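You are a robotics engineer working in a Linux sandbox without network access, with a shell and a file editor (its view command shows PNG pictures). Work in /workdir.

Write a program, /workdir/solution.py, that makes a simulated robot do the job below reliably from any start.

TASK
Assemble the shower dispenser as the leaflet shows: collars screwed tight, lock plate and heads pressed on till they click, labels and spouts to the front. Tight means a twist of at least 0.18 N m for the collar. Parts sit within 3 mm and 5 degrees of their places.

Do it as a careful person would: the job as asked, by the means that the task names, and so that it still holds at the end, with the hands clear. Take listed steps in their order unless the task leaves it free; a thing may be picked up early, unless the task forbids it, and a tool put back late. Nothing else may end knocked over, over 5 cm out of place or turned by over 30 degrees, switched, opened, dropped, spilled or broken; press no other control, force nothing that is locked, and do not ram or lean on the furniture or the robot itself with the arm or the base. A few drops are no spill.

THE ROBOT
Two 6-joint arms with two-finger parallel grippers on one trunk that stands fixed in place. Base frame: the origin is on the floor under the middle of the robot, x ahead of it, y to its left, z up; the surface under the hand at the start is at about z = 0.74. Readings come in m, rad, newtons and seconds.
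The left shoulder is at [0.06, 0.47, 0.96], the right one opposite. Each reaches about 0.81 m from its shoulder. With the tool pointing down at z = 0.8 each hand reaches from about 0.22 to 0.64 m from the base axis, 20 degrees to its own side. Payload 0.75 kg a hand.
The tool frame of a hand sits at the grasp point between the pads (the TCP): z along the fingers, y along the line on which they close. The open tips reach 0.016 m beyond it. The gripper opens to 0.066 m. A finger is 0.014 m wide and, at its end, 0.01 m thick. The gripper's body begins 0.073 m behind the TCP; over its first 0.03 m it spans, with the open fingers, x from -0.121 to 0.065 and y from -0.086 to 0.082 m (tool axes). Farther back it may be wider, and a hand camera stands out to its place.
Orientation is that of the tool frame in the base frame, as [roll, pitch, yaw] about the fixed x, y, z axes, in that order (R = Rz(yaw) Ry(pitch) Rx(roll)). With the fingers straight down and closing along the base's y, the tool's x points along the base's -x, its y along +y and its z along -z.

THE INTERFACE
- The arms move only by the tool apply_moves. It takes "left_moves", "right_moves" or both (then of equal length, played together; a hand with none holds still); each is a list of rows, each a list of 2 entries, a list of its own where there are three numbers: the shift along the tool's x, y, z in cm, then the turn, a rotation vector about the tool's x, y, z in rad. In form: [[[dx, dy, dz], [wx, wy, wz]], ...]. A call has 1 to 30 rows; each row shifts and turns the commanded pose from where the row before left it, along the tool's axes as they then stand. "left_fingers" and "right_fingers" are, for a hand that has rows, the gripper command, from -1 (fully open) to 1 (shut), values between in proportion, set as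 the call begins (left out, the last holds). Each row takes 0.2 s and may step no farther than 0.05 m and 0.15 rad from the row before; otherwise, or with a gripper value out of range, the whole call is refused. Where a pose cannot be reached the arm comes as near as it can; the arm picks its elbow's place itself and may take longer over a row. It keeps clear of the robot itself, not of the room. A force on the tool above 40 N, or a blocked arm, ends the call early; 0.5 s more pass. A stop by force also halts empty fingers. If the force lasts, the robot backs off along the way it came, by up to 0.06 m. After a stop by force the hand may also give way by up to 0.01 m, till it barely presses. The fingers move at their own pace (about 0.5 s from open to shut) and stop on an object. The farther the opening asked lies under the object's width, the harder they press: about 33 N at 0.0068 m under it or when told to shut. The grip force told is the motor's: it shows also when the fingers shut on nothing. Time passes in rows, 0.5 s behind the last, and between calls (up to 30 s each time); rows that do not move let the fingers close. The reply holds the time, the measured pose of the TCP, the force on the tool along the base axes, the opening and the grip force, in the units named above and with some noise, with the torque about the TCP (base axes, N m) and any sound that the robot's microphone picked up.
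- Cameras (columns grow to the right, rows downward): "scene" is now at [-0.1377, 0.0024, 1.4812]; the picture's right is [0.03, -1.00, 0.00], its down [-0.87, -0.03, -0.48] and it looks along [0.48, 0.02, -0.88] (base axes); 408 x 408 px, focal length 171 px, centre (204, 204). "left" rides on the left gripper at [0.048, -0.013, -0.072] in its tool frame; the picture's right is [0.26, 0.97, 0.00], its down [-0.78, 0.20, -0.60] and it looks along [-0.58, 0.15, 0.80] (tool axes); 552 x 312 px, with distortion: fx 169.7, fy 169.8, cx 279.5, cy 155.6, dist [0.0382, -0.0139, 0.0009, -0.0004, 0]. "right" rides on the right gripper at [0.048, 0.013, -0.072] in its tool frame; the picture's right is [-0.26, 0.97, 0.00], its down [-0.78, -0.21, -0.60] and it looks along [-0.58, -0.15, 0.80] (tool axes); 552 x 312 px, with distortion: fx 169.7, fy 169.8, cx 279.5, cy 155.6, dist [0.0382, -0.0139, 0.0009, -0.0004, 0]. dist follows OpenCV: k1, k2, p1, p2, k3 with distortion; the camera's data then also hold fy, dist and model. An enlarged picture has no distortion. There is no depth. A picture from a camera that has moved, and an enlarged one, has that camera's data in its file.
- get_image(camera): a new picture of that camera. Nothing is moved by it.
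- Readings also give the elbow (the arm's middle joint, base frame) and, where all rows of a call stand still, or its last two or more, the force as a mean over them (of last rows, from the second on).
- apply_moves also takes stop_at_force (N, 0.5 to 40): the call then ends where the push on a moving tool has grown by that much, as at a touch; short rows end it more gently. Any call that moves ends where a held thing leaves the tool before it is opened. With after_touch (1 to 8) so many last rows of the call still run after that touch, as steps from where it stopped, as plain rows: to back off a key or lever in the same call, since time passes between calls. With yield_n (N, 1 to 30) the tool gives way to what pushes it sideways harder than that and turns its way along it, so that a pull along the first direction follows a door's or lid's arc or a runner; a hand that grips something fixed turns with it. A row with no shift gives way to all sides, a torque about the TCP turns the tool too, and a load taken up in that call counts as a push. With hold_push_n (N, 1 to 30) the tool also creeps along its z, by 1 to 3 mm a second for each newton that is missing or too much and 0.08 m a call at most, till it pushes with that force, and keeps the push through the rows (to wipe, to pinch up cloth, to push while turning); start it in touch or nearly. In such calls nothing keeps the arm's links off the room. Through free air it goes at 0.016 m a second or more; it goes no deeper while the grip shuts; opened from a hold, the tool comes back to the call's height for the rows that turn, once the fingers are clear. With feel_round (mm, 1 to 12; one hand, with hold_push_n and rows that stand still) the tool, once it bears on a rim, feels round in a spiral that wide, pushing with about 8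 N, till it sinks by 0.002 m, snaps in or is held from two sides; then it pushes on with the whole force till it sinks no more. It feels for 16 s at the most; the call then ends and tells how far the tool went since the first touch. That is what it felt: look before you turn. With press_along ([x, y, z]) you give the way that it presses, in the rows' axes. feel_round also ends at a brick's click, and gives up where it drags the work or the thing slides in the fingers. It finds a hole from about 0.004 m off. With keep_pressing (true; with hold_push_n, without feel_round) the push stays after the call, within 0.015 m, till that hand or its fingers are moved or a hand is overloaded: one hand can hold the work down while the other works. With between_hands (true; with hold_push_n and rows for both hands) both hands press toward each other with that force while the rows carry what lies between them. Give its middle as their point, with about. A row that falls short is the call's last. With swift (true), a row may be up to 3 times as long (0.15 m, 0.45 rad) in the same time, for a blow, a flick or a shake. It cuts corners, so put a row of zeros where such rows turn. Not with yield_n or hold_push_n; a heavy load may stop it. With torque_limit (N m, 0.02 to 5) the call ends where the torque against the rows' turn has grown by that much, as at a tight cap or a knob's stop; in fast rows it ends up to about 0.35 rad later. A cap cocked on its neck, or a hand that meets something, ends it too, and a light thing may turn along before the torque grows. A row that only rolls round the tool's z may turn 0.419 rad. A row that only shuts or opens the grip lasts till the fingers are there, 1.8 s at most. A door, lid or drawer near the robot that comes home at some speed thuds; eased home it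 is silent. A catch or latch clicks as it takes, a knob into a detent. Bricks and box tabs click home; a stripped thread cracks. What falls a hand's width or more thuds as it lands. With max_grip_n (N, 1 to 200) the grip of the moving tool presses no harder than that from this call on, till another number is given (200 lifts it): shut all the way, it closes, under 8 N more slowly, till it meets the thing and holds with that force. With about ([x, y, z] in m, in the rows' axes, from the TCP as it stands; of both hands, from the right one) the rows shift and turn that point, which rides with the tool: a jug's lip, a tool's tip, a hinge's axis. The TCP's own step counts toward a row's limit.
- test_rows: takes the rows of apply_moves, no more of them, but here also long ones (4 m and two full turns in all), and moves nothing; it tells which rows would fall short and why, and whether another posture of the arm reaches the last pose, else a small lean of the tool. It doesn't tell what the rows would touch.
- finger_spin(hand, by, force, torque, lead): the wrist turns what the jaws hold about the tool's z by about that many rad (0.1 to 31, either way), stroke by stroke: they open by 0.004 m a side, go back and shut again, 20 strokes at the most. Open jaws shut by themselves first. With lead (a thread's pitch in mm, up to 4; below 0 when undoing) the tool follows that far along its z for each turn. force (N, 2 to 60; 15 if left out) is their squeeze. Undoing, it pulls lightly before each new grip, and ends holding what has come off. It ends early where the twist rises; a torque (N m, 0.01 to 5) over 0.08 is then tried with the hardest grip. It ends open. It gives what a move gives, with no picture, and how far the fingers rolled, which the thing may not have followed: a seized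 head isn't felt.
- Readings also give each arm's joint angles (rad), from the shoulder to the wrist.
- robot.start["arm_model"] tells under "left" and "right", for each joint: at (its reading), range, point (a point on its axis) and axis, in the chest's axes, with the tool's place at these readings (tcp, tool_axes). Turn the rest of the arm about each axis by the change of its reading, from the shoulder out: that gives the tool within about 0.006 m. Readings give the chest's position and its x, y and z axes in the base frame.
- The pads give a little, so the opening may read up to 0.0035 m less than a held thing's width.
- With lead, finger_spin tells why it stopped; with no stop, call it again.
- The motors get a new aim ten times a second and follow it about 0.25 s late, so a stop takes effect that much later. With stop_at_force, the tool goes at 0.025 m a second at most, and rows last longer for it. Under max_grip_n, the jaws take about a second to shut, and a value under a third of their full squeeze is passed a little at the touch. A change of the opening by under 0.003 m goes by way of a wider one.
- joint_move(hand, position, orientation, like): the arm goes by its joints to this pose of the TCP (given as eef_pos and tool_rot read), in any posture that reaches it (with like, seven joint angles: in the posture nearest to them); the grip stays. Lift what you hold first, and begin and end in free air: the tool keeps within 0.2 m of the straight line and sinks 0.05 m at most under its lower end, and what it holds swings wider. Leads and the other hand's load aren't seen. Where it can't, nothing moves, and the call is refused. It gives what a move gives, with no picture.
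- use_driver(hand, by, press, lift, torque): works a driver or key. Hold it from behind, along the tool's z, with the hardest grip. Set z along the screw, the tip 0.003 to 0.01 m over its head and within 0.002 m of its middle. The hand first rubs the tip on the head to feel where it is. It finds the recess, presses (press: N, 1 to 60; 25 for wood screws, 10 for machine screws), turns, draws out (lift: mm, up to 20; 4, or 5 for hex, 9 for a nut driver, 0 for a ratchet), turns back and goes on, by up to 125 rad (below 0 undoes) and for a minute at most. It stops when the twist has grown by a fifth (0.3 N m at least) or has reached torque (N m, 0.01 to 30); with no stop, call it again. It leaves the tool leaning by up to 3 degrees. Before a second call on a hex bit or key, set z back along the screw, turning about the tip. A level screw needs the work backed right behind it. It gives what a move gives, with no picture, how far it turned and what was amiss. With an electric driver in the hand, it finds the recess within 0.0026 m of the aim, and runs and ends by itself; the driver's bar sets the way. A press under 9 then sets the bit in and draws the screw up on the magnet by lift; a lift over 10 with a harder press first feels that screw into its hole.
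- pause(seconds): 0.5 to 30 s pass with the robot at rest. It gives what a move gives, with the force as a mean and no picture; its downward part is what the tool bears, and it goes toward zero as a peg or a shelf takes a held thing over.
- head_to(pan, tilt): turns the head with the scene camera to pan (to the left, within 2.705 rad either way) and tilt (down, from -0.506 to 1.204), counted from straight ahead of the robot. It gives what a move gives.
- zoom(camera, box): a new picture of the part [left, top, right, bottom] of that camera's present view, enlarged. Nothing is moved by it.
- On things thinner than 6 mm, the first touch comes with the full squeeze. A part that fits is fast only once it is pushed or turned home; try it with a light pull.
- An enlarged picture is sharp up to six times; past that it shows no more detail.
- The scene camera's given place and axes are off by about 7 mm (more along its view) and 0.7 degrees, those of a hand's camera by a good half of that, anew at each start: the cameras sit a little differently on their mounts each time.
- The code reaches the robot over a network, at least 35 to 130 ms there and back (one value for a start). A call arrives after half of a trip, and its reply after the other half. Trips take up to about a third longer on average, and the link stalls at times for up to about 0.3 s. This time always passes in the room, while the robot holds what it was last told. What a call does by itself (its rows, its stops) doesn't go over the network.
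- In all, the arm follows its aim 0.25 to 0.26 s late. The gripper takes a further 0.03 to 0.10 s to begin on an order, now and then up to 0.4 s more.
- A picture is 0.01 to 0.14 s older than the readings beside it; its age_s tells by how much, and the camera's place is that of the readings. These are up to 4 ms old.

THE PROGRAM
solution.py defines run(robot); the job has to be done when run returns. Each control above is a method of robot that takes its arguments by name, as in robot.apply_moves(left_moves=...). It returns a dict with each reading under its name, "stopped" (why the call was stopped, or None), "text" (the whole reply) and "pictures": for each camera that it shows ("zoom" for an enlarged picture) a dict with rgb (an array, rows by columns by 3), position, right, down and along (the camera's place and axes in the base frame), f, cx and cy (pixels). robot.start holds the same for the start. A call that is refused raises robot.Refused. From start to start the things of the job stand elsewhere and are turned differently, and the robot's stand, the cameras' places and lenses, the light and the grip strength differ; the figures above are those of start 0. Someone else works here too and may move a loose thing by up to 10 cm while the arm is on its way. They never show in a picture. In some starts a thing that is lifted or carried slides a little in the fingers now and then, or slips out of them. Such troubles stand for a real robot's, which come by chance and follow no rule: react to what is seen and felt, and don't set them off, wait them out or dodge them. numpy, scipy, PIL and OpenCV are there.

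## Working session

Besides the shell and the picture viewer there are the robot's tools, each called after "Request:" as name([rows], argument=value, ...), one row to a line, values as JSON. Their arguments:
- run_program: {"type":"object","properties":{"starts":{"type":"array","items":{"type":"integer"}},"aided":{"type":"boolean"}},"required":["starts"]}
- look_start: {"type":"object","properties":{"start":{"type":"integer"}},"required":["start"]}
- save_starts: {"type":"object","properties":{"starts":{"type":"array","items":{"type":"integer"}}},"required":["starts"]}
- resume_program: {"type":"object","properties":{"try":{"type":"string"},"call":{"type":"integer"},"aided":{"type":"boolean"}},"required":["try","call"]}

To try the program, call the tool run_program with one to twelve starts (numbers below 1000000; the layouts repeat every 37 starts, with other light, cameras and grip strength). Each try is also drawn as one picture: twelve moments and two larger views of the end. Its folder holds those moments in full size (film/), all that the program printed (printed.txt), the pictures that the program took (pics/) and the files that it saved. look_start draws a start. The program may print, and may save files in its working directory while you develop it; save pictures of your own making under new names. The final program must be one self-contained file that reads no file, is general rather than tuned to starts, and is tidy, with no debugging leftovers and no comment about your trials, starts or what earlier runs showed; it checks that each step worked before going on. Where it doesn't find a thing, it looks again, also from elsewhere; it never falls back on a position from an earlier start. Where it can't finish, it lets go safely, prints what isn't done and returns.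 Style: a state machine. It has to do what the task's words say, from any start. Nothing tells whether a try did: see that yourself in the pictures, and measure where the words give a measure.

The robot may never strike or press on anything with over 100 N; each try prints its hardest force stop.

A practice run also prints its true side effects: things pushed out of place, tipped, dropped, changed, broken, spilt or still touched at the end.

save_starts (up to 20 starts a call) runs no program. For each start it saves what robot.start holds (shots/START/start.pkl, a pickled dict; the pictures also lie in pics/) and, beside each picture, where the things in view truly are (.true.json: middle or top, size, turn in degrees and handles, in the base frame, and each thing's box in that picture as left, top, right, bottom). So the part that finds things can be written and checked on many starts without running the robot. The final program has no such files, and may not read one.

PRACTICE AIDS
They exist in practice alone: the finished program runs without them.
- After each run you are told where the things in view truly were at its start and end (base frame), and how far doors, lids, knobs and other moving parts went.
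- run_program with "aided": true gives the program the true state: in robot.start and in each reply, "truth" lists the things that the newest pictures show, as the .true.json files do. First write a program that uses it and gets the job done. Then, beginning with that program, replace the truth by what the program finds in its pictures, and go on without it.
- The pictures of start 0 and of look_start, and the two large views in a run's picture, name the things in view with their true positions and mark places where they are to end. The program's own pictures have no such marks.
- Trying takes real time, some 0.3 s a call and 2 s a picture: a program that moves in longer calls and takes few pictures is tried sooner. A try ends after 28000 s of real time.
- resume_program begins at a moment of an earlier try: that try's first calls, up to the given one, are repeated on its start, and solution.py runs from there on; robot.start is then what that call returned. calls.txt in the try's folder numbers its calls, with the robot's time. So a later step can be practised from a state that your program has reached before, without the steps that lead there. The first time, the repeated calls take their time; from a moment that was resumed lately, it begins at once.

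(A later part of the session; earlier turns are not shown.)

```bash
cd /workdir && cat src/e_models.py src/f_things.py
```

```text
# ---------------------------------------------------------------- what things look like (mm)
# The board's frame has its origin on the board under the bracket's middle; the dispenser's front faces -x.

BOARD = vec(-85, -390, 225, 390)
TABLE_Z = -10
POCKETS = {'green': 64, 'blue': 0, 'orange': -64}
POST_Y, POST_TOP = 108, 101
FLOOR, RIM, NECK_TOP = 8, 31.8, 106
RACK_X, RACK_YS, RACK_TOP = 170, (180, 240, 300), 94
PEG_X, PEG_YS, PEG_TOP = 160, (-215, -275, -335), 12
COLLAR_YS = (-195, -255, -315)
PLATE_REST = (165, -30, 14)


def board_shape():
    s = Shape(2.5)
    x0, y0, x1, y1 = BOARD + vec(6, 6, -6, -6)
    s.loop([(x0, y0, 0), (x1, y0, 0), (x1, y1, 0), (x0, y1, 0)])
    s.box((*BOARD[:2], TABLE_Z), (*BOARD[2:], -2), edges='')
    s.box((RACK_X - 25, 145.5, RACK_TOP - 7.3), (RACK_X + 25, 334.5, RACK_TOP), edges='tb')
    for y in (145.5, 327.3):
        s.box((RACK_X - 25, y, 0), (RACK_X + 25, y + 7.2, RACK_TOP - 7.3), edges='v')
    for y in (-100, 40):
        s.box((130, y - 5, 0), (200, y + 5, PLATE_REST[2]), edges='tv')
    for y in PEG_YS:
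        s.drum(PEG_X, y, 8.6, 0, PEG_TOP, edges='tv')
        s.drum(PEG_X, y, 3.5, PEG_TOP, 20, edges='')
    return s


def bracket_shape():
    s = Shape(2.0)
    s.box((-34.1, -119.3, 0), (34.1, 119.3, 7.8), edges='t')
    s.box((-28.5, -93.5, FLOOR), (28.5, 93.5, RIM), edges='tv')
    for y in POCKETS.values():
        s.loop([(-26, y - 26, RIM), (26, y - 26, RIM), (26, y + 26, RIM), (-26, y + 26, RIM)])
    for y in (-POST_Y, POST_Y):
        s.drum(0, y, 5.8, FLOOR, POST_TOP, edges='tv')
        s.drum(0, y, 2.9, POST_TOP, 108, edges='v')
        s.drum(0, y, 2.9, 108, 112, top=1.3, edges='tv')
    return s


def shelf_shape():
    """The robot's own base plate, in the base frame."""
    s = Shape(6.0)
    s.line((177, -450, 835), (177, 450, 835))
    s.box((-100, -750, 790), (177, 750, 835), edges='')
    return s


def leaflet_shape():
    s = Shape(5.0)
    foot, slope = vec(-96, 0, 0), vec(134, 0, 265)
    front = unit(np.cross(slope, Y))
    for share in (0, 0.47, 0.9, 1):
        s.line(foot + share * slope - 205 * Y, foot + share * slope + 205 * Y, front, front)
    for y in (-210, -100, 0, 100, 210):
        s.line(foot + y * Y, foot + 0.9 * slope + y * Y, front, front)
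    s.solid([corner + y * Y for corner in (foot, foot + slope, -foot) for y in (-210, 210)])
    return s


def bottle_shape():
    s = Shape(2.0)
    s.box((-25, -25, 0), (25, 25, 92), radius=3.9)
    s.drum(0, 0, 12, 92, NECK_TOP, edges='tv')
    s.ring(0, 0, NECK_TOP, 8.4, out=-1)
    return s


def pump_shape():
    s = Shape(1.0)
    s.drum(0, 0, 11.5, 0, 1.9, edges='tb')
    s.drum(0, 0, 5.95, 1.9, 19, edges='tv')
    s.drum(0, 0, 3.8, 19, 30.1, edges='tv')
    s.drum(0, 0, 3.8, 30.1, 32, edges='t', top=2.7)
    s.drum(0, 0, 7.5, -26.5, 0, edges='bv')
    s.drum(0, 0, 2.5, -88, -26.5, edges='bv')
    return s


def collar_shape():
    s = Shape(1.0)
    s.drum(0, 0, 15.95, 0, 16)
    s.ring(0, 0, 13, 15.95)
    s.ring(0, 0, 16, 6.7, out=-1)
    return s


def plate_shape():
    s = Shape(1.5)
    s.box((-23, -119, 0), (23, 119, 5))
    for y, r in [(y, 17.15) for y in POCKETS.values()] + [(-POST_Y, 3.3), (POST_Y, 3.3)]:
        s.ring(0, y, 5, r, out=-1)
    return s


def head_shape():
    s = Shape(1.0)
    s.drum(0, 0, 12.28, 10, 21, radius=1.7, edges='tv')
    s.ring(0, 0, 10, 12.28, -1)
    s.drum(0, 0, 7.74, 0, 10, edges='bv')
    s.ring(0, 0, 0, 3.9, -1, -1)
    s.box((-39.6, -4.06, 13), (-10, 4.06, 19.45), radius=0.3)
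    return s


def finger_shape(side):
    """In the tool's axes, from the plane of the finger's pad."""
    s = Shape(1.0)
    inner, back, flank = -side * Y, unit(vec(0, 50 * side, 16.1)), unit(vec(50, 0, 12.1))
    for k in (-1, 1):
        s.line((5.55 * k, 0.42 * side, 16), (14.73 * k, 3.0 * side, -25), inner, flank * (k, 1, 1))
        s.line((5.55 * k, 1.85 * side, 16), (14.73 * k, 18.1 * side, -25), back, flank * (k, 1, 1))
        s.line((0, 1.6 * side, -2.75), (5.36 * k, 3.0 * side, -25), inner, inner)
    s.line((-5.55, 0.42 * side, 16), (5.55, 0.42 * side, 16), inner, Z)
    sections = ((5.55, 0.42, 1.85, 16), (16.7, 3.6, 21.7, -34), (30, 3.6, 50, -75))
    for pair in (sections[:2], sections[1:]):
        s.solid([(k * x, side * y, z) for x, *ys, z in pair for y in ys for k in (-1, 1)])
    return s
# ---------------------------------------------------------------- the loose parts, and how to find one in pictures


def ramp(value, low, high):
    return np.clip((value - low) / (high - low), 0, 1)


def tint(view, colour):
    """How much each pixel has one of the parts' colours, judged against the colour of the board's mat."""
    if colour not in view.maps:
        r, g, b = np.moveaxis(np.log(view.smooth + 6) - np.log(view.mat + 6).astype(np.float32), 2, 0)
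        pale = ramp(np.hypot(r - g - 0.15, b - g + 0.1), 0.4, 0.25)
        view.maps[colour] = {
            'green': lambda: ramp(2 * g - r - b, 0.25, 0.6) * ramp(g - r, 0.05, 0.2),
            'blue': lambda: ramp(b - r, 0.4, 0.65) * ramp(b - g, 0.1, 0.25),
            'orange': lambda: ramp(r - b, 0.9, 1.25) * ramp(r, -0.3, 0.1) * ramp(r - g, 0.95, 0.8),
            'white': lambda: ramp(r + g + b, 0.3, 1.2) * pale,
            'black': lambda: ramp(r + g + b, -0.3, -1.3) * pale}[colour]().astype(np.float32)
    return view.maps[colour]


def tinted_edges(view, colour, blur):
    if (colour, blur) not in view.maps:
        own = cv2.GaussianBlur(grain(tint(view, colour), 0.12), (0, 0), blur) * max(1.0, blur / 1.5)
        view.maps[colour, blur] = 0.6 * view.edges(blur) + 0.4 * own
    return view.maps[colour, blur]


def ground(P):
    """The height of the board or the table under each point."""
    (x0, y0, x1, y1), x, y = BOARD * MM, P[..., 0], P[..., 1]
    return np.where((x > x0) & (x < x1) & (y > y0) & (y < y1), 0, TABLE_Z * MM)


def around(radius, heights, count=6, phase=0.0):
    angles = phase + np.arange(count) * 2 * np.pi / count
    return np.array([(radius * np.cos(a), radius * np.sin(a), z) for z in heights for a in angles]) * MM


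class Kind:
    """A kind of part. Its core is a few points that show its colour; rests are the ways it can lie (turns about
    x and then y, in degrees), stands those in which it can be set down; homes are the holders it may be in; it
    looks the same after a turn by its period."""

    def __init__(self, name, shape, core, rests, stands, period, homes=()):
        self.name, self.shape, self.core, self.period = name, shape, core, period
        self.rests, self.stands = (spin(Y, np.array(turns)[:, 1] * DEG) @ spin(X, np.array(turns)[:, 0] * DEG)
                                   for turns in (rests, stands))
        self.homes = [shift(*vec(*place) * MM) for place in homes]
        corners = shape.corners()
        self.hull = corners[ConvexHull(corners).vertices]
        self.skin = np.vstack([self.hull[::len(self.hull) // 16 + 1], shape.table[::len(shape.table) // 40, :3]])
        self.bounds = np.array([corners.min(0), corners.max(0)])
        self.middle = self.bounds.mean(0)
        self.radius = length(corners - self.middle).max()

    def grounded(self, poses):
        P = carry(poses, self.hull)
        return shift(z=(ground(P) - P[..., 2]).max(-1)) @ poses

    def centre(self, poses):
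        return poses[..., :3, :3] @ self.middle + poses[..., :3, 3]

    def turned(self, poses, rotvecs):
        """Poses turned about the part's middle."""
        return nudged(poses @ shift(*self.middle), np.concatenate([0 * rotvecs, rotvecs], -1)) @ shift(*-self.middle)


BOTTLE = Kind('bottle', bottle_shape(), np.vstack([around(28, (7, 85), 4, np.pi / 4), around(9, (99,), 3)]),
              [(0, 0)] * 3 + [(90, 0)] * 3 + [(a, b) for a in (15, 35, 50, 65, 78) for b in (-15, 0, 15)],
              [(0, 0), (90, 0), (-90, 0), (0, 90), (0, -90)], np.pi / 2)
PUMP = Kind('pump', pump_shape(), np.vstack([around(7, (1,), 4), around(0, (-20, -8, 10, 16, 26), 1)]),
            [(96, 0), (83, 0), (60, 0), (40, 0)], [(96, 0)], 0, [(RACK_X, y, RACK_TOP) for y in RACK_YS])
COLLAR = Kind('collar', collar_shape(), around(12, (14,), 8),
              [(0, 0)] * 3 + [(180, 0), (90, 0), (25, 0)], [(0, 0), (90, 0)], 0, [(-5, y, 0) for y in COLLAR_YS])
PLATE = Kind('plate', plate_shape(), np.array([(x, y, 4) for x in (-15, 15) for y in (-110, -90, -32, 32, 90, 110)]) * MM,
             [(0, 0), (0, 0), (4, 0), (9, 0), (0, 18)], [(0, 0)], np.pi, [PLATE_REST])
HEAD = Kind('head', head_shape(), np.vstack([around(8, (16,), 5), np.array([(x, 0, 17) for x in (-18, -26, -34)]) * MM]),
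            [(0, 0), (0, -21), (93, -12), (-93, -12)] * 2 + [(20, -10), (-20, -10), (0, 30), (50, -20), (-50, -20), (180, 0)],
            [(0, 0), (90, -12), (-90, -12)], 2 * np.pi, [(PEG_X, y, PEG_TOP) for y in PEG_YS])


PLAY = spread(0.7, 0.7, 0.4, 0.5, 0.5, 1)


class Thing(Body):
    def __init__(self, kind, colour):
        super().__init__(kind.shape, kind.homes[len(kind.homes) // 2] if kind.homes else np.eye(4))
        self.kind, self.colour = kind, colour
        self.name = colour + ' ' + kind.name if kind is BOTTLE else kind.name
        self.found = self.sure = self.fast = False
        self.seat = None
        self.doubt = spread(20, 20, 20, 20, 20, 20)
        self.credit = 0.0
        self.faces = np.zeros(4)
        self.mishaps, self.eyes = {}, []

    @property
    def centre(self):
        return self.kind.centre(self.pose)

    @property
    def held(self):
        return self.parent is not None and self.seat is None

    def prior(self):
        """Where the part is expected on what carries it, and how closely. In a seat it only stirs within the play."""
        if self.seat and self.seat.done:
            return nudged(self.local, 0.05 * offset(self.local, self.seat.middle())), 0.9 * self.doubt + 0.1 * PLAY
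        return self.local, self.doubt + spread(0.3, 0.1 if self.held else 0.3, 0.3, 0.3, 0.4, 0.3)

    def labelled(self):
        """Whether it is known which side has the label, if any; the part's axes are turned to have it in front."""
        if self.kind is not BOTTLE:
            return True
        k = self.faces.argmax()
        second, best = np.sort(self.faces)[-2:]
        if best >= 0 and best > 3 * second:
            self.local, self.faces = self.local @ spin(Z, k * np.pi / 2), np.roll(self.faces, -k)
            return True
        if best != 0:
            self.faces = np.zeros(4)
        return False


class Clues:
    """What one view tells of a part within some distance of a point: how far off the known bodies are at each
    pixel, where the part's colour stands out, and the rays through those pixels that no known body accounts for."""

    def __init__(self, view, thing, blockers, near, within):
        self.view, self.thing = view, thing
        self.eye = view.camera.pose[:3, 3]
        v, u = np.mgrid[1:view.rgb.shape[0]:3, 1:view.rgb.shape[1]:3]
        rays = view.rays(np.c_[u.ravel(), v.ravel()])
        far = ranges(blockers, self.eye, rays).reshape(u.shape).astype(np.float32)
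        self.far = cv2.erode(far, np.ones((3, 3))) + 8 * MM
        way = (self.eye[2] - 10 * MM) / np.maximum(-rays[:, 2], 0.05)
        close = length((self.eye + rays * way[:, None] - near)[:, :2]) < within
        colour = tint(view, thing.colour)[v, u]
        size = thing.kind.radius * view.f[0] / length(self.eye - near) / 3
        self.colour = np.clip(1.4 * (colour - 0.9 * cv2.GaussianBlur(colour, (0, 0), min(size, 30))), 0, 1)
        self.rays = rays[close & (self.far.ravel() > way) & (self.colour.ravel() > 0.35)]
        self.some = RANDOM.permutation(self.rays)[:30].astype(np.float32)

    def shown(self, Q):
        uv = self.view.pixels(Q)
        return uv, self.view.holds(uv) & (length(Q) < sample(self.far, (uv - 1) / 3))

    def guesses(self, count):
        """Resting poses that put some point of the part's core on one of the rays."""
        kind = self.thing.kind
        rays = RANDOM.choice(self.rays, count)
        rest = spin(Z, RANDOM.uniform(-np.pi, np.pi, count)) @ RANDOM.choice(kind.rests, count)
        anchor = (rest[:, :3, :3] @ RANDOM.choice(kind.core, count)[..., None])[..., 0]
        height = anchor[:, 2] - (rest[:, 2, :3] @ kind.hull.T).min(1)
        spots = np.zeros((count, 3))
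        for _ in range(2):
            spots = self.eye + rays * ((height + ground(spots) - self.eye[2]) / np.minimum(rays[:, 2], -0.05))[:, None]
        return kind.grounded(frame(p=spots - anchor) @ rest)

    def colouring(self, local):
        """How far the part has its colour at each pose (in the camera's axes); a bottle also has to cover the rays."""
        kind = self.thing.kind
        uv, shown = self.shown(carry(local, kind.core.astype(np.float32)))
        merit = 0.35 * dot(sample(self.colour, (uv - 1) / 3), shown) / (shown.sum(1) + 1.5)
        if kind is BOTTLE:
            rays = np.moveaxis(self.some @ self.view.camera.pose[:3, :3] @ local[:, :3, :3], 2, 0) + 1e-9
            low, high = ((bound - inv(local)[:, :3, 3]).T[..., None] / rays for bound in kind.bounds)
            merit += 0.4 * np.sum(np.minimum(low, high).max(0) < np.maximum(low, high).min(0), 1) / (len(self.some) + 1)
        return merit

    def edging(self, local, blur):
        """How well the picture's edges run along the part's at each pose."""
        shape, view = self.thing.shape, self.view
        P, T, facing = shape.outline(inv(local)[:, :3, 3], np.linspace(0, len(shape.table) - 1, 90).astype(int))
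        uv, shown = self.shown(carry(local, P))
        ways = doubled(view.pixels(carry(local, P + 0.5 * MM * T)) - uv)
        pixels = blur * view.f[0] / np.median(length(local[:, :3, 3]))
        edges = tinted_edges(view, self.thing.colour, float(np.clip(round(2 * pixels) / 2, 1, 6)))
        shown &= facing
        return dot(dot(sample(edges, uv), ways), shown) / (0.7 * shown.sum(1) + 0.3 * facing.sum(1) + 3)


def likeness(clues, poses, blur=None):
    """A quick measure of how well each of many poses fits the pictures: by colour, and with a blur (m) by edges."""
    total, weights = np.zeros((2, len(poses)))
    for clue in clues:
        local = (inv(clue.view.camera.pose) @ poses).astype(np.float32)
        middle = clue.thing.kind.centre(local)
        weight = clue.view.holds(clue.view.pixels(middle), 10) * clue.view.f[0] / length(middle)
        some = np.flatnonzero(weight)
        if len(some):
            total[some] += weight[some] * (clue.colouring(local[some]) + (clue.edging(local[some], blur) if blur else 0))
        weights += weight
    return total / (weights + 0.05 * weights.max() + 1e-9)


def refine(thing, views, blockers, covariance, search=False):
    """Fits a part to the pictures from its present pose, and tells how well they bear it out (0 to 1)."""
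    start, blockers = thing.local, blockers + [thing]
    if search:
        seek(views, [thing], blockers, thing, covariance)
    thing.doubt = fit(views, [thing], blockers, {thing: (start, covariance)})[thing]
    return credit(thing, views, blockers)


def relocate(mover, views, blockers, covariance):
    """Tries a pose farther off for a body with all that rides on it, and keeps it if it fits clearly better."""
    start, group = mover.local, [body for body in blockers if body.rides(mover)]
    before = support(views, group, blockers)[0]
    if before < 0.8:
        seek(views[-1:], group, blockers, mover, covariance)
        fit(views, group, blockers, {mover: (start, covariance)})
        if support(views, group, blockers)[0] > before + 0.06:
            return True
    mover.local = start
    return False


def credit(thing, views, blockers):
    others = [body for body in blockers if body is not thing]
    share, count = support(views, [thing], others + [thing], evenly=True)
    whole = sum(trace.count for trace in trace_all(views, [thing], [thing]))
    core = carry(thing.pose, thing.kind.core)
    colour = np.concatenate([sample(tint(view, thing.colour), view.project(core[view.sees(core, others)])) for view in views])
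    return share * (0.7 + 0.3 * ramp(colour.sum() / (len(colour) + 0.5), 0.1, 0.6)) * min(1, 2.2 * count / (whole + 20)) ** 0.5


def intrudes(kind, poses, bodies):
    """Whether a part at each pose would reach into one of the bodies."""
    points = carry(poses, np.vstack([kind.core, kind.middle]))
    inside = np.zeros(len(poses), bool)
    for body in bodies:
        inside |= body.shape.outside(carry(inv(body.pose), points)).min(1) < -1.0 * MM
    return inside


def hunt(thing, views, blockers, near, within):
    """Seeks a part lying loose within some distance of a point. Gives some poses, each with its credit."""
    kind = thing.kind
    clues = [Clues(view, thing, blockers, near, within) for view in views]
    most = max(len(clue.rays) for clue in clues)
    if most < 2:
        return []
    clues = [clue for clue in clues if len(clue.rays) > 0.1 * most]
    poses = np.concatenate([clue.guesses(int(5000 * len(clue.rays) / most)) for clue in clues])
    poses = poses[np.argsort(-likeness(clues, poses) - 0.12 * RANDOM.random(len(poses)))[:2000]]

    def vary(poses):
        steps = RANDOM.standard_normal((len(poses), 6)) * size
        steps[:, 3:] *= 1.2 / kind.radius
        steps[:, 3:5] *= RANDOM.random((len(poses), 1)) < 0.4
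        return kind.grounded(frame(p=steps[:, :3]) @ kind.turned(poses, steps[:, 3:]))

    for size, keep in ((5, 80), (3.5, 50), (2.5, 30), (1.8, 20), (1.2, 14), (0.8, 10)):
        size *= np.sqrt(kind.radius / 0.06) * MM
        poses = poses[~intrudes(kind, poses, blockers)]
        if not len(poses):
            return []
        poses = climb(lambda trials: likeness(clues, trials, 0.6 * size), poses, vary, keep, 20)
    results, tried, before = [], [], (thing.local, thing.doubt)
    for pose in poses[np.argsort(-likeness(clues, poses, 0.6 * size))]:
        if len(tried) < 4 and not any(apart(kind, pose, other) < 2 * MM for other in tried):
            tried.append(pose)
            thing.local = pose
            merit = refine(thing, showing(views, thing.centre), blockers, spread(4, 4, 1, 3, 3, 6))
            results.append((merit * (1 - 0.6 * intrudes(kind, thing.local[None], blockers)[0]), thing.local))
    thing.local, thing.doubt = before
    return results


def showing(views, point):
    return [view for view in views if view.holds(view.project(point), -20)] or views[:1]


def aligned(kind, pose, like):
    """Of the poses in which a part looks the same, the one nearest to another."""
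    R = pose[:3, :3].T @ like[:3, :3]
    angle = np.arctan2(R[1, 0] - R[0, 1], R[0, 0] + R[1, 1])
    return pose @ spin(Z, angle - wrap(angle, kind.period) if kind.period else angle)


def apart(kind, A, B):
    """How far a part's farthest corner lies between two poses."""
    return length(carry(aligned(kind, A, B), kind.hull) - carry(B, kind.hull)).max()


def on_holder(thing, views, blockers, home):
    """The credit and the pose of a part if it is in a holder, turned as fits best."""
    before, views = (thing.local, thing.doubt), showing(views, home[:3, 3])
    if thing.kind is HEAD:
        poses = home @ spin(Z, np.arange(0, 360, 5) * DEG)
        clues = [Clues(view, thing, blockers, home[:3, 3], 0.1) for view in views]
        home = poses[likeness(clues, poses, 1.2 * MM).argmax()]
    thing.local = inv(thing.base) @ home
    result = refine(thing, views, blockers, spread(1, 1, 0.5, 1, 1, 3), search=True), thing.local
    thing.local, thing.doubt = before
    return result
```

```bash
cd /workdir && cat src/g_world.py
```

```text
# ---------------------------------------------------------------- what is known of the table, kept up by looking

GOOD, FAIR = 0.55, 0.42
MAT_POINTS = np.array([(x, y, 0) for x in range(-70, 211, 14) for y in range(-370, 371, 14)]) * MM
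LABEL_POINTS = np.array([(-25, y, z) for y in (-12, -4, 4, 12) for z in (42, 51, 64, 73)]) * MM
CORNERS = np.array(list(product((-1, 1), repeat=3)))
PLAIN_POINTS = np.array([(-25, y, z) for y in (-12, -4, 4, 12) for z in (12, 19, 26, 86)]) * MM
SLID, JOLTED = spread(4, 0.5, 4, 1.5, 8, 1.5), spread(3, 3, 2, 3, 3, 5)
SHOVED, SLIDING = spread(12, 12, 0.05, 0.05, 0.05, 5), spread(10, 15, 0.01, 0.001, 0.001, 1.2)


class Seat:
    """A place for a part, at a point (mm) of the bracket or of the part in the seat under it. The way in is straight
    down, with a halt to look and aim at each of the stations: a height over the seat, and the level of the part
    that has to be centred there. A part that is yet to be fastened rests higher by so much."""

    def __init__(self, bracket, name, kind, under, point, stations, rest=0):
        self.bracket, self.name, self.kind, self.under = bracket, name, kind, under
        self.point, self.stations, self.rest = vec(*point) * MM, np.array(stations) * MM, rest * MM
        self.part, self.done = None, False

    @property
    def on(self):
        return self.under.part if self.under else self.bracket

    @property
    def pose(self):
        return frame(p=carry(self.on.pose, self.point)) @ spin(Z, heading(self.bracket.pose))

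    def takes(self, thing):
        """Whether the seat is ready and meant for a part."""
        return not self.part and self.on and thing.kind is self.kind and (self.kind is not BOTTLE or thing.name == self.name)

    def fill(self, thing):
        thing.attach(self.on)
        self.part, thing.seat = thing, self

    def middle(self):
        """The pose of the seat's part, on what is under it, in the middle of its play."""
        return frame(p=self.point) @ spin(Z, heading(self.part.local))

    def confirm(self):
        part, gain = self.part, PLAY @ np.linalg.inv(PLAY + 4 * self.part.doubt)
        part.local, part.doubt = nudged(self.middle(), gain @ offset(self.middle(), part.local)), PLAY / 2
        self.done = True

    def empty(self):
        self.part.attach(None)
        self.part.seat, self.part.fast = None, False
        self.part, self.done = None, False

    def misfit(self, thing):
        """How far a part is beside the seat, how far above it, and by how much it is turned."""
        away = offset(self.pose, thing.pose if thing.kind is BOTTLE else aligned(thing.kind, thing.pose, self.pose))
        return length(away[:2]), away[2], length(away[3:])

    def yaw(self):
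        return wrap(heading(self.part.pose) - heading(self.pose))

    def holds(self, thing):
        aside, above, askew = self.misfit(thing)
        return aside < 3.5 * MM and above < self.rest + 4.5 * MM and askew < 8 * DEG


def leaflet_steps(bracket):
    """The seats, step by step."""
    bottles = [Seat(bracket, colour + ' bottle', BOTTLE, None, (0, y, FLOOR), [(48, 0), (30, 0)]) for colour, y in POCKETS.items()]
    pumps = [Seat(bracket, 'pump in the ' + under.name, PUMP, under, (0, 0, NECK_TOP), [(104, -88), (32, -26)]) for under in bottles]
    collars = [Seat(bracket, 'collar on the ' + under.name, COLLAR, under, (0, 0, 96), [(50, 16), (21, 16)], 8) for under in bottles]
    plate = Seat(bracket, 'lock plate', PLATE, None, (0, 0, POST_TOP), [(58, 0), (24, 0)], 3)
    heads = [Seat(bracket, 'head on the ' + under.name, HEAD, under, (0, 0, 21.5), [(42, 0), (18, 0)], 3.5) for under in pumps]
    return [bottles, pumps, collars, [plate], heads]


class World:
    def __init__(self, robot):
        self.robot = robot
        self.arms = [Arm(robot, 'left'), Arm(robot, 'right')]
        self.scene_camera = Body()
        self.board, self.bracket = Body(board_shape()), Body(bracket_shape())
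        self.bracket.doubt = spread(0.5, 0.5, 0.01, 0.01, 0.01, 0.2)
        self.shelf, self.leaflet = Body(shelf_shape()), Body(leaflet_shape())
        self.things = ([Thing(BOTTLE, colour) for colour in POCKETS] + [Thing(PLATE, 'black')]
                       + [Thing(kind, colour) for kind, colour in ((PUMP, 'white'), (COLLAR, 'white'), (HEAD, 'black'))
                          for _ in POCKETS])
        self.steps = leaflet_steps(self.bracket)
        self.seats = sum(self.steps, [])
        self.mats, self.phantoms = {}, []

    def bodies(self, but=None):
        return [self.board, self.bracket, self.shelf, self.leaflet] + [t for t in self.things if t.found and t is not but]

    def seat_under(self, thing):
        """The free seat in which a loose part seems to be, if any."""
        return next((seat for seat in self.seats if seat.takes(thing) and seat.holds(thing)), None)

    def borne_out(self, body, views, blockers):
        """Whether the views, if they show enough of it, agree with the place of a body and all that rides on it."""
        share, count = support(views, [other for other in blockers if other.rides(body)], blockers)
        return share > 0.35 or count < 50

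    def picture(self, name, camera, whole=None, points=None):
        """A camera's whole picture, or the part of it around some points, enlarged."""
        if whole is None:
            return View(self.robot.get_image(camera=name)['pictures'][name], camera)
        uv = np.clip(whole.project(points), 0, whole.size)
        size = whole.size * np.clip(((uv.max(0) - uv.min(0)) / whole.size).max(), 1 / 6, 0.6)
        corner = np.clip((uv.max(0) + uv.min(0) - size) / 2, 0, whole.size - size)
        box = [int(v) for v in np.round(np.r_[corner, corner + size])]
        return View(self.robot.zoom(camera=name, box=box)['pictures']['zoom'], camera)

    def weigh_light(self, name, views, blockers):
        points = MAT_POINTS[views[0].sees(MAT_POINTS, blockers)]
        if len(points) > 25:
            self.mats[name] = np.median(sample(views[0].smooth, views[0].project(points)), 0)
        for view in views:
            view.mat = self.mats.get(name, self.mats['scene'])

    # ------------------------------------------------------------ through the scene camera

    def find_board(self):
        """Sets the board's frame: where the scene camera and the arms stand in it."""
        fixed, camera = [self.board, self.bracket], self.scene_camera
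        whole = self.picture('scene', camera)
        camera.local = whole.told
        view = self.picture('scene', camera, whole, np.array([(0.15, -0.5, 0.75), (0.15, 0.55, 0.75), (0.8, 0, 0.75)]))
        x, y = np.mgrid[0.15:0.6:0.006, -0.25:0.3:0.006].reshape(2, -1)
        _, board = max((scan(view, fixed, shift(x, y, 0.75) @ spin(Z, yaw * DEG), 2.0)
                        for yaw in (0, -4, 4, -8, 8)), key=lambda result: result[0])
        camera.local = inv(board) @ whole.told
        seek([view], fixed, fixed, camera, spread(8, 8, 8, 0.7, 0.7, 1.2))
        fit([view], fixed, fixed, {camera: (camera.local, spread(10, 10, 10, 1, 1, 1))})
        base = frame(p=camera.local[:3, 3]) @ spin(Z, heading(camera.local @ inv(whole.told))) @ frame(p=-whole.told[:3, 3])
        self.shelf.local = base
        self.leaflet.local = shift(0.42, 0, TABLE_Z * MM)
        for arm in self.arms:
            arm.mount = base @ arm.shoulder
            arm.locate(arm.told)
        fit([view], [self.shelf], [], {self.shelf: (base, spread(8, 1, 1, 0.1, 0.1, 0.7))}, (5, 5, 4, 2, 1))
        return self.borne_out(self.board, [view], fixed + [self.shelf])

    def follow_board(self, views):
        """Where the board has slid, moves all that does not stand on it the other way."""
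        camera, blockers = self.scene_camera, self.bodies()
        start, before = camera.local, support(views, [self.board], blockers)[0]
        seek(views, [self.board], blockers, camera, SLIDING)
        fit(views, [self.board], blockers, {camera: (start, SLIDING)})
        if support(views, [self.board], blockers)[0] < before + 0.05:
            camera.local = start
        moved = camera.local @ inv(start)
        for body in [self.shelf, self.leaflet] + [t for t in self.things if t.parent is None and ground(t.centre) < 0]:
            body.local = moved @ body.local
        for arm in self.arms:
            arm.mount = moved @ arm.mount
            arm.locate(arm.told)

    def find_bracket(self, views):
        """Seeks the bracket, with what is on it, within a hand's breadth or two of where it was."""
        bracket, blockers = self.bracket, self.bodies()
        group, start = [body for body in blockers if body.rides(bracket)], bracket.local
        if not self.borne_out(bracket, views, blockers):
            view, = self.scene_views([(-130, -250, 150, 250, 120)])
            x, y = np.mgrid[-0.13:0.13:0.004, -0.13:0.13:0.004].reshape(2, -1)
            _, bracket.local = max((scan(view, group, shift(x, y) @ start @ spin(Z, yaw * DEG), 1.5)
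                                    for yaw in range(-45, 46, 3)), key=lambda result: result[0])
        relocate(bracket, views, blockers, SHOVED / 9)
        fit(views, group, blockers, {bracket: (bracket.local, SHOVED / 25)})
        bracket.doubt = SHOVED / 100
        if not self.borne_out(bracket, views, blockers):
            bracket.local = start
            raise Trouble('the bracket is not to be seen')

    def find_leaflet(self):
        view, = self.scene_views([(280, -380, 520, 380, 280)])
        x, y = np.mgrid[0.3:0.56:0.005, -0.3:0.3:0.005].reshape(2, -1)
        _, pose = max((scan(view, [self.leaflet], shift(x, y, TABLE_Z * MM) @ spin(Z, yaw * DEG), 2.0)
                       for yaw in range(-24, 25, 3)), key=lambda result: result[0])
        self.leaflet.local = pose
        fit([view], [self.leaflet], [], {self.leaflet: (pose, spread(4, 4, 0.2, 0.05, 0.05, 2))})

    def scene_views(self, patches):
        """The whole picture and an enlarged one for each patch (x0, y0, x1, y1, height in mm)."""
        camera = self.scene_camera
        whole = self.picture('scene', camera)
        views = [self.picture('scene', camera, whole, MM * np.array([(x, y, z) for x in (x0, x1) for y in (y0, y1) for z in (0, top)]))
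                 for x0, y0, x1, y1, top in patches]
        if len(views) > 1:
            self.follow_board(views)
        fit(views, [self.board, self.bracket], self.bodies(), {camera: (camera.local, spread(3, 3, 3, 0.3, 0.3, 0.3))})
        self.weigh_light('scene', [whole] + views, self.bodies())
        return views

    def survey(self):
        """Finds everything that is not yet in its place. Tells whether the board is still where it was."""
        views = self.scene_views([(x0, y0, x0 + 240, y0 + 290, 70) for x0 in (-110, 120) for y0 in (-420, -140, 140)])
        if not self.borne_out(self.board, views, self.bodies()):
            return False
        self.find_bracket(views)
        loose = [t for t in self.things if t.parent is None]
        for thing in loose:
            if thing.found and credit(thing, views, self.bodies()) < 0.6 * min(thing.credit, GOOD):
                thing.found = thing.sure = False
        for thing in loose:
            if not thing.found:
                self.find(thing, views, thing.centre, 0.16)
                if thing.credit < GOOD:
                    self.find(thing, views, vec(0.15, 0, 0), 0.65, (thing.credit, thing.local))
                thing.sure = thing.credit > 0.7 and lean(thing.pose) < 3 * DEG
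        self.read_labels(views)
        return True

    # ------------------------------------------------------------ through either camera

    def find(self, thing, views, near, within, rival=None):
        """Seeks a part afresh: on its holders, in its seats and lying loose. A rival pose has to be beaten.
        What the scene camera takes for a part where a closer look has shown none counts for less."""
        kind, fingers = thing.kind, [f for arm in self.arms if views[0].camera is arm.camera for f in arm.fingers]
        blockers, results = self.bodies(but=thing) + fingers, [rival] if rival else []
        for home in kind.homes + [shift(z=seat.rest) @ seat.pose for seat in self.seats if seat.takes(thing)]:
            if length(home[:3, 3] - near) < within + 0.1 and not any(
                    t.kind is kind and length(t.pose[:3, 3] - home[:3, 3]) < 10 * MM for t in self.things if t in blockers):
                merit, pose = on_holder(thing, views, blockers, home)
                results.append((merit + 0.05 if merit > FAIR else 0.5 * merit, pose))
        if rival or max((merit for merit, _ in results), default=0) < 0.7:
            results += hunt(thing, views, blockers, near, within)
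        for phantom in self.phantoms if not fingers else ():
            results = [(merit, pose) for merit, pose in results if merit > GOOD or length(kind.centre(pose) - phantom) > 30 * MM]
        thing.credit, pose = max(results, key=lambda result: result[0], default=(0, thing.local))
        thing.found, thing.doubt = thing.credit > 0.25, spread(2, 2, 2, 2, 2, 2)
        if thing.found:
            pose = aligned(kind, pose, thing.local)
            thing.faces *= apart(kind, pose, thing.local) < 8 * MM
            thing.local = pose

    def read_labels(self, views, more=()):
        """Counts for each side of each bottle what speaks for the label being on it."""
        blockers = self.bodies() + list(more)
        for bottle, view, k in product([t for t in self.things if t.kind is BOTTLE and t.found and t.sure], views, range(4)):
            face = bottle.pose @ spin(Z, k * np.pi / 2)
            sight = view.camera.pose[:3, 3] - carry(face, LABEL_POINTS.mean(0))
            facing = unit(sight) @ -face[:3, 0]
            if facing < 0.22 or facing * view.f[0] / length(sight) < 200:
                continue
            label, plain = (view.project(P[view.sees(P, blockers)]) for P in (carry(face, LABEL_POINTS), carry(face, PLAIN_POINTS)))
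            if len(label) >= 5:
                colour = sample(tint(view, bottle.colour), label)
                if np.median(colour) > 0.6:
                    bottle.faces[k] -= 1
                elif colour.max() < 0.05 and np.sum(sample(tint(view, bottle.colour), plain) > 0.7) > max(2, 0.7 * len(plain)):
                    bottle.faces[k] += 1

    # ------------------------------------------------------------ through a hand's camera

    def calibrate(self, arm):
        """Finds how the camera sits on the hand, from where it sees the open fingers."""
        whole = self.picture(arm.side, arm.camera)
        arm.camera.local = nominal = inv(arm.told) @ whole.told
        points = carry(arm.tool.pose, np.array([(0, -48, 5), (0, 48, 5)]) * MM)
        views = [whole, self.picture(arm.side, arm.camera, whole, points)]
        fingers = [Body(finger.shape, finger.local, arm.tool) for finger in arm.fingers]
        covariance = spread(4, 4, 4, 0.25, 0.25, 0.25)
        seek(views[:1], fingers, fingers, arm.camera, covariance)
        seek(views[1:], fingers, fingers, arm.camera, covariance / 25)
        fit(views, fingers, fingers, {arm.camera: (nominal, covariance)})
        arm.calibrated = support(views[1:], fingers, fingers)[0] > 0.7
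        return arm.calibrated

    def look(self, arm, focus=(), points=None):
        """Takes a whole and an enlarged picture, and fits the tool's pose and the parts in focus to them."""
        whole = self.picture(arm.side, arm.camera)
        arm.read_camera(whole.told)
        tool, bracket, blockers = arm.tool, self.bracket, self.bodies() + arm.fingers
        expected, doubt = tool.local, arm.drift.doubt(arm.q) + spread(0.7, 0.7, 0.7, 0.3, 0.3, 0.3)
        things = [t for t in self.things if t in focus or (t.found and t.sure and not t.held)]
        marks, results = [self.board, bracket] + [t for t in things if t.sure and not t.held], []
        for wider in (1, 6, 30):
            tool.local = expected
            seek([whole], marks, blockers, tool, wider * doubt)
            fit([whole], marks, blockers, {tool: (expected, 4 * wider * doubt)}, (1.4, 1.0))
            results.append((support([whole], marks, blockers)[0] - 0.05 * len(results), wider, tool.local))
            if results[-1][0] > GOOD:
                break
        _, wider, tool.local = max(results, key=lambda result: result[0])
        if points is None and focus:
            points = carry(focus[0].pose, focus[0].kind.hull)
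        views = [whole]
        if points is not None:
            views.append(self.picture(arm.side, arm.camera, whole, (points[:, None] + 9 * MM * CORNERS).reshape(-1, 3)))
        self.weigh_light(arm.side, views, blockers)
        priors = {thing: thing.prior() for thing in things}
        priors[bracket] = bracket.local, bracket.doubt + spread(0.3, 0.3, 0.01, 0.01, 0.01, 0.15)
        priors[tool] = expected, (3 + wider) * doubt
        before = {body: body.local for body in things + [bracket]}
        doubts = fit(views, [self.board, bracket] + things, blockers, priors)
        suspects = {t: t.doubt + (SLID if t.held else JOLTED) for t in focus if not (t.seat and t.seat.done)}
        if not self.borne_out(bracket, [whole], blockers):
            suspects = {bracket: SHOVED}
        moved = {body: (body.local, wide) for body, wide in suspects.items() if relocate(body, views, blockers, wide)}
        if moved:
            doubts = fit(views, [self.board, bracket] + things, blockers, {**priors, **moved})
        if not (self.borne_out(self.board, [whole], blockers) and self.borne_out(bracket, [whole], blockers)):
            tool.local = expected
            for body, local in before.items():
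                body.local = local
            raise Trouble('the %s camera does not show the board and the bracket where they were' % arm.side)
        for body in before:
            body.doubt = doubts[body]
        arm.drift.learn(arm.q, offset(forward(arm.q)[0], inv(arm.mount) @ tool.local), doubts[tool])
        arm.locate(arm.told)
        for thing in focus:
            thing.credit = credit(thing, views[-1:], blockers)
        self.read_labels(views[-1:], arm.fingers)
        return views
```

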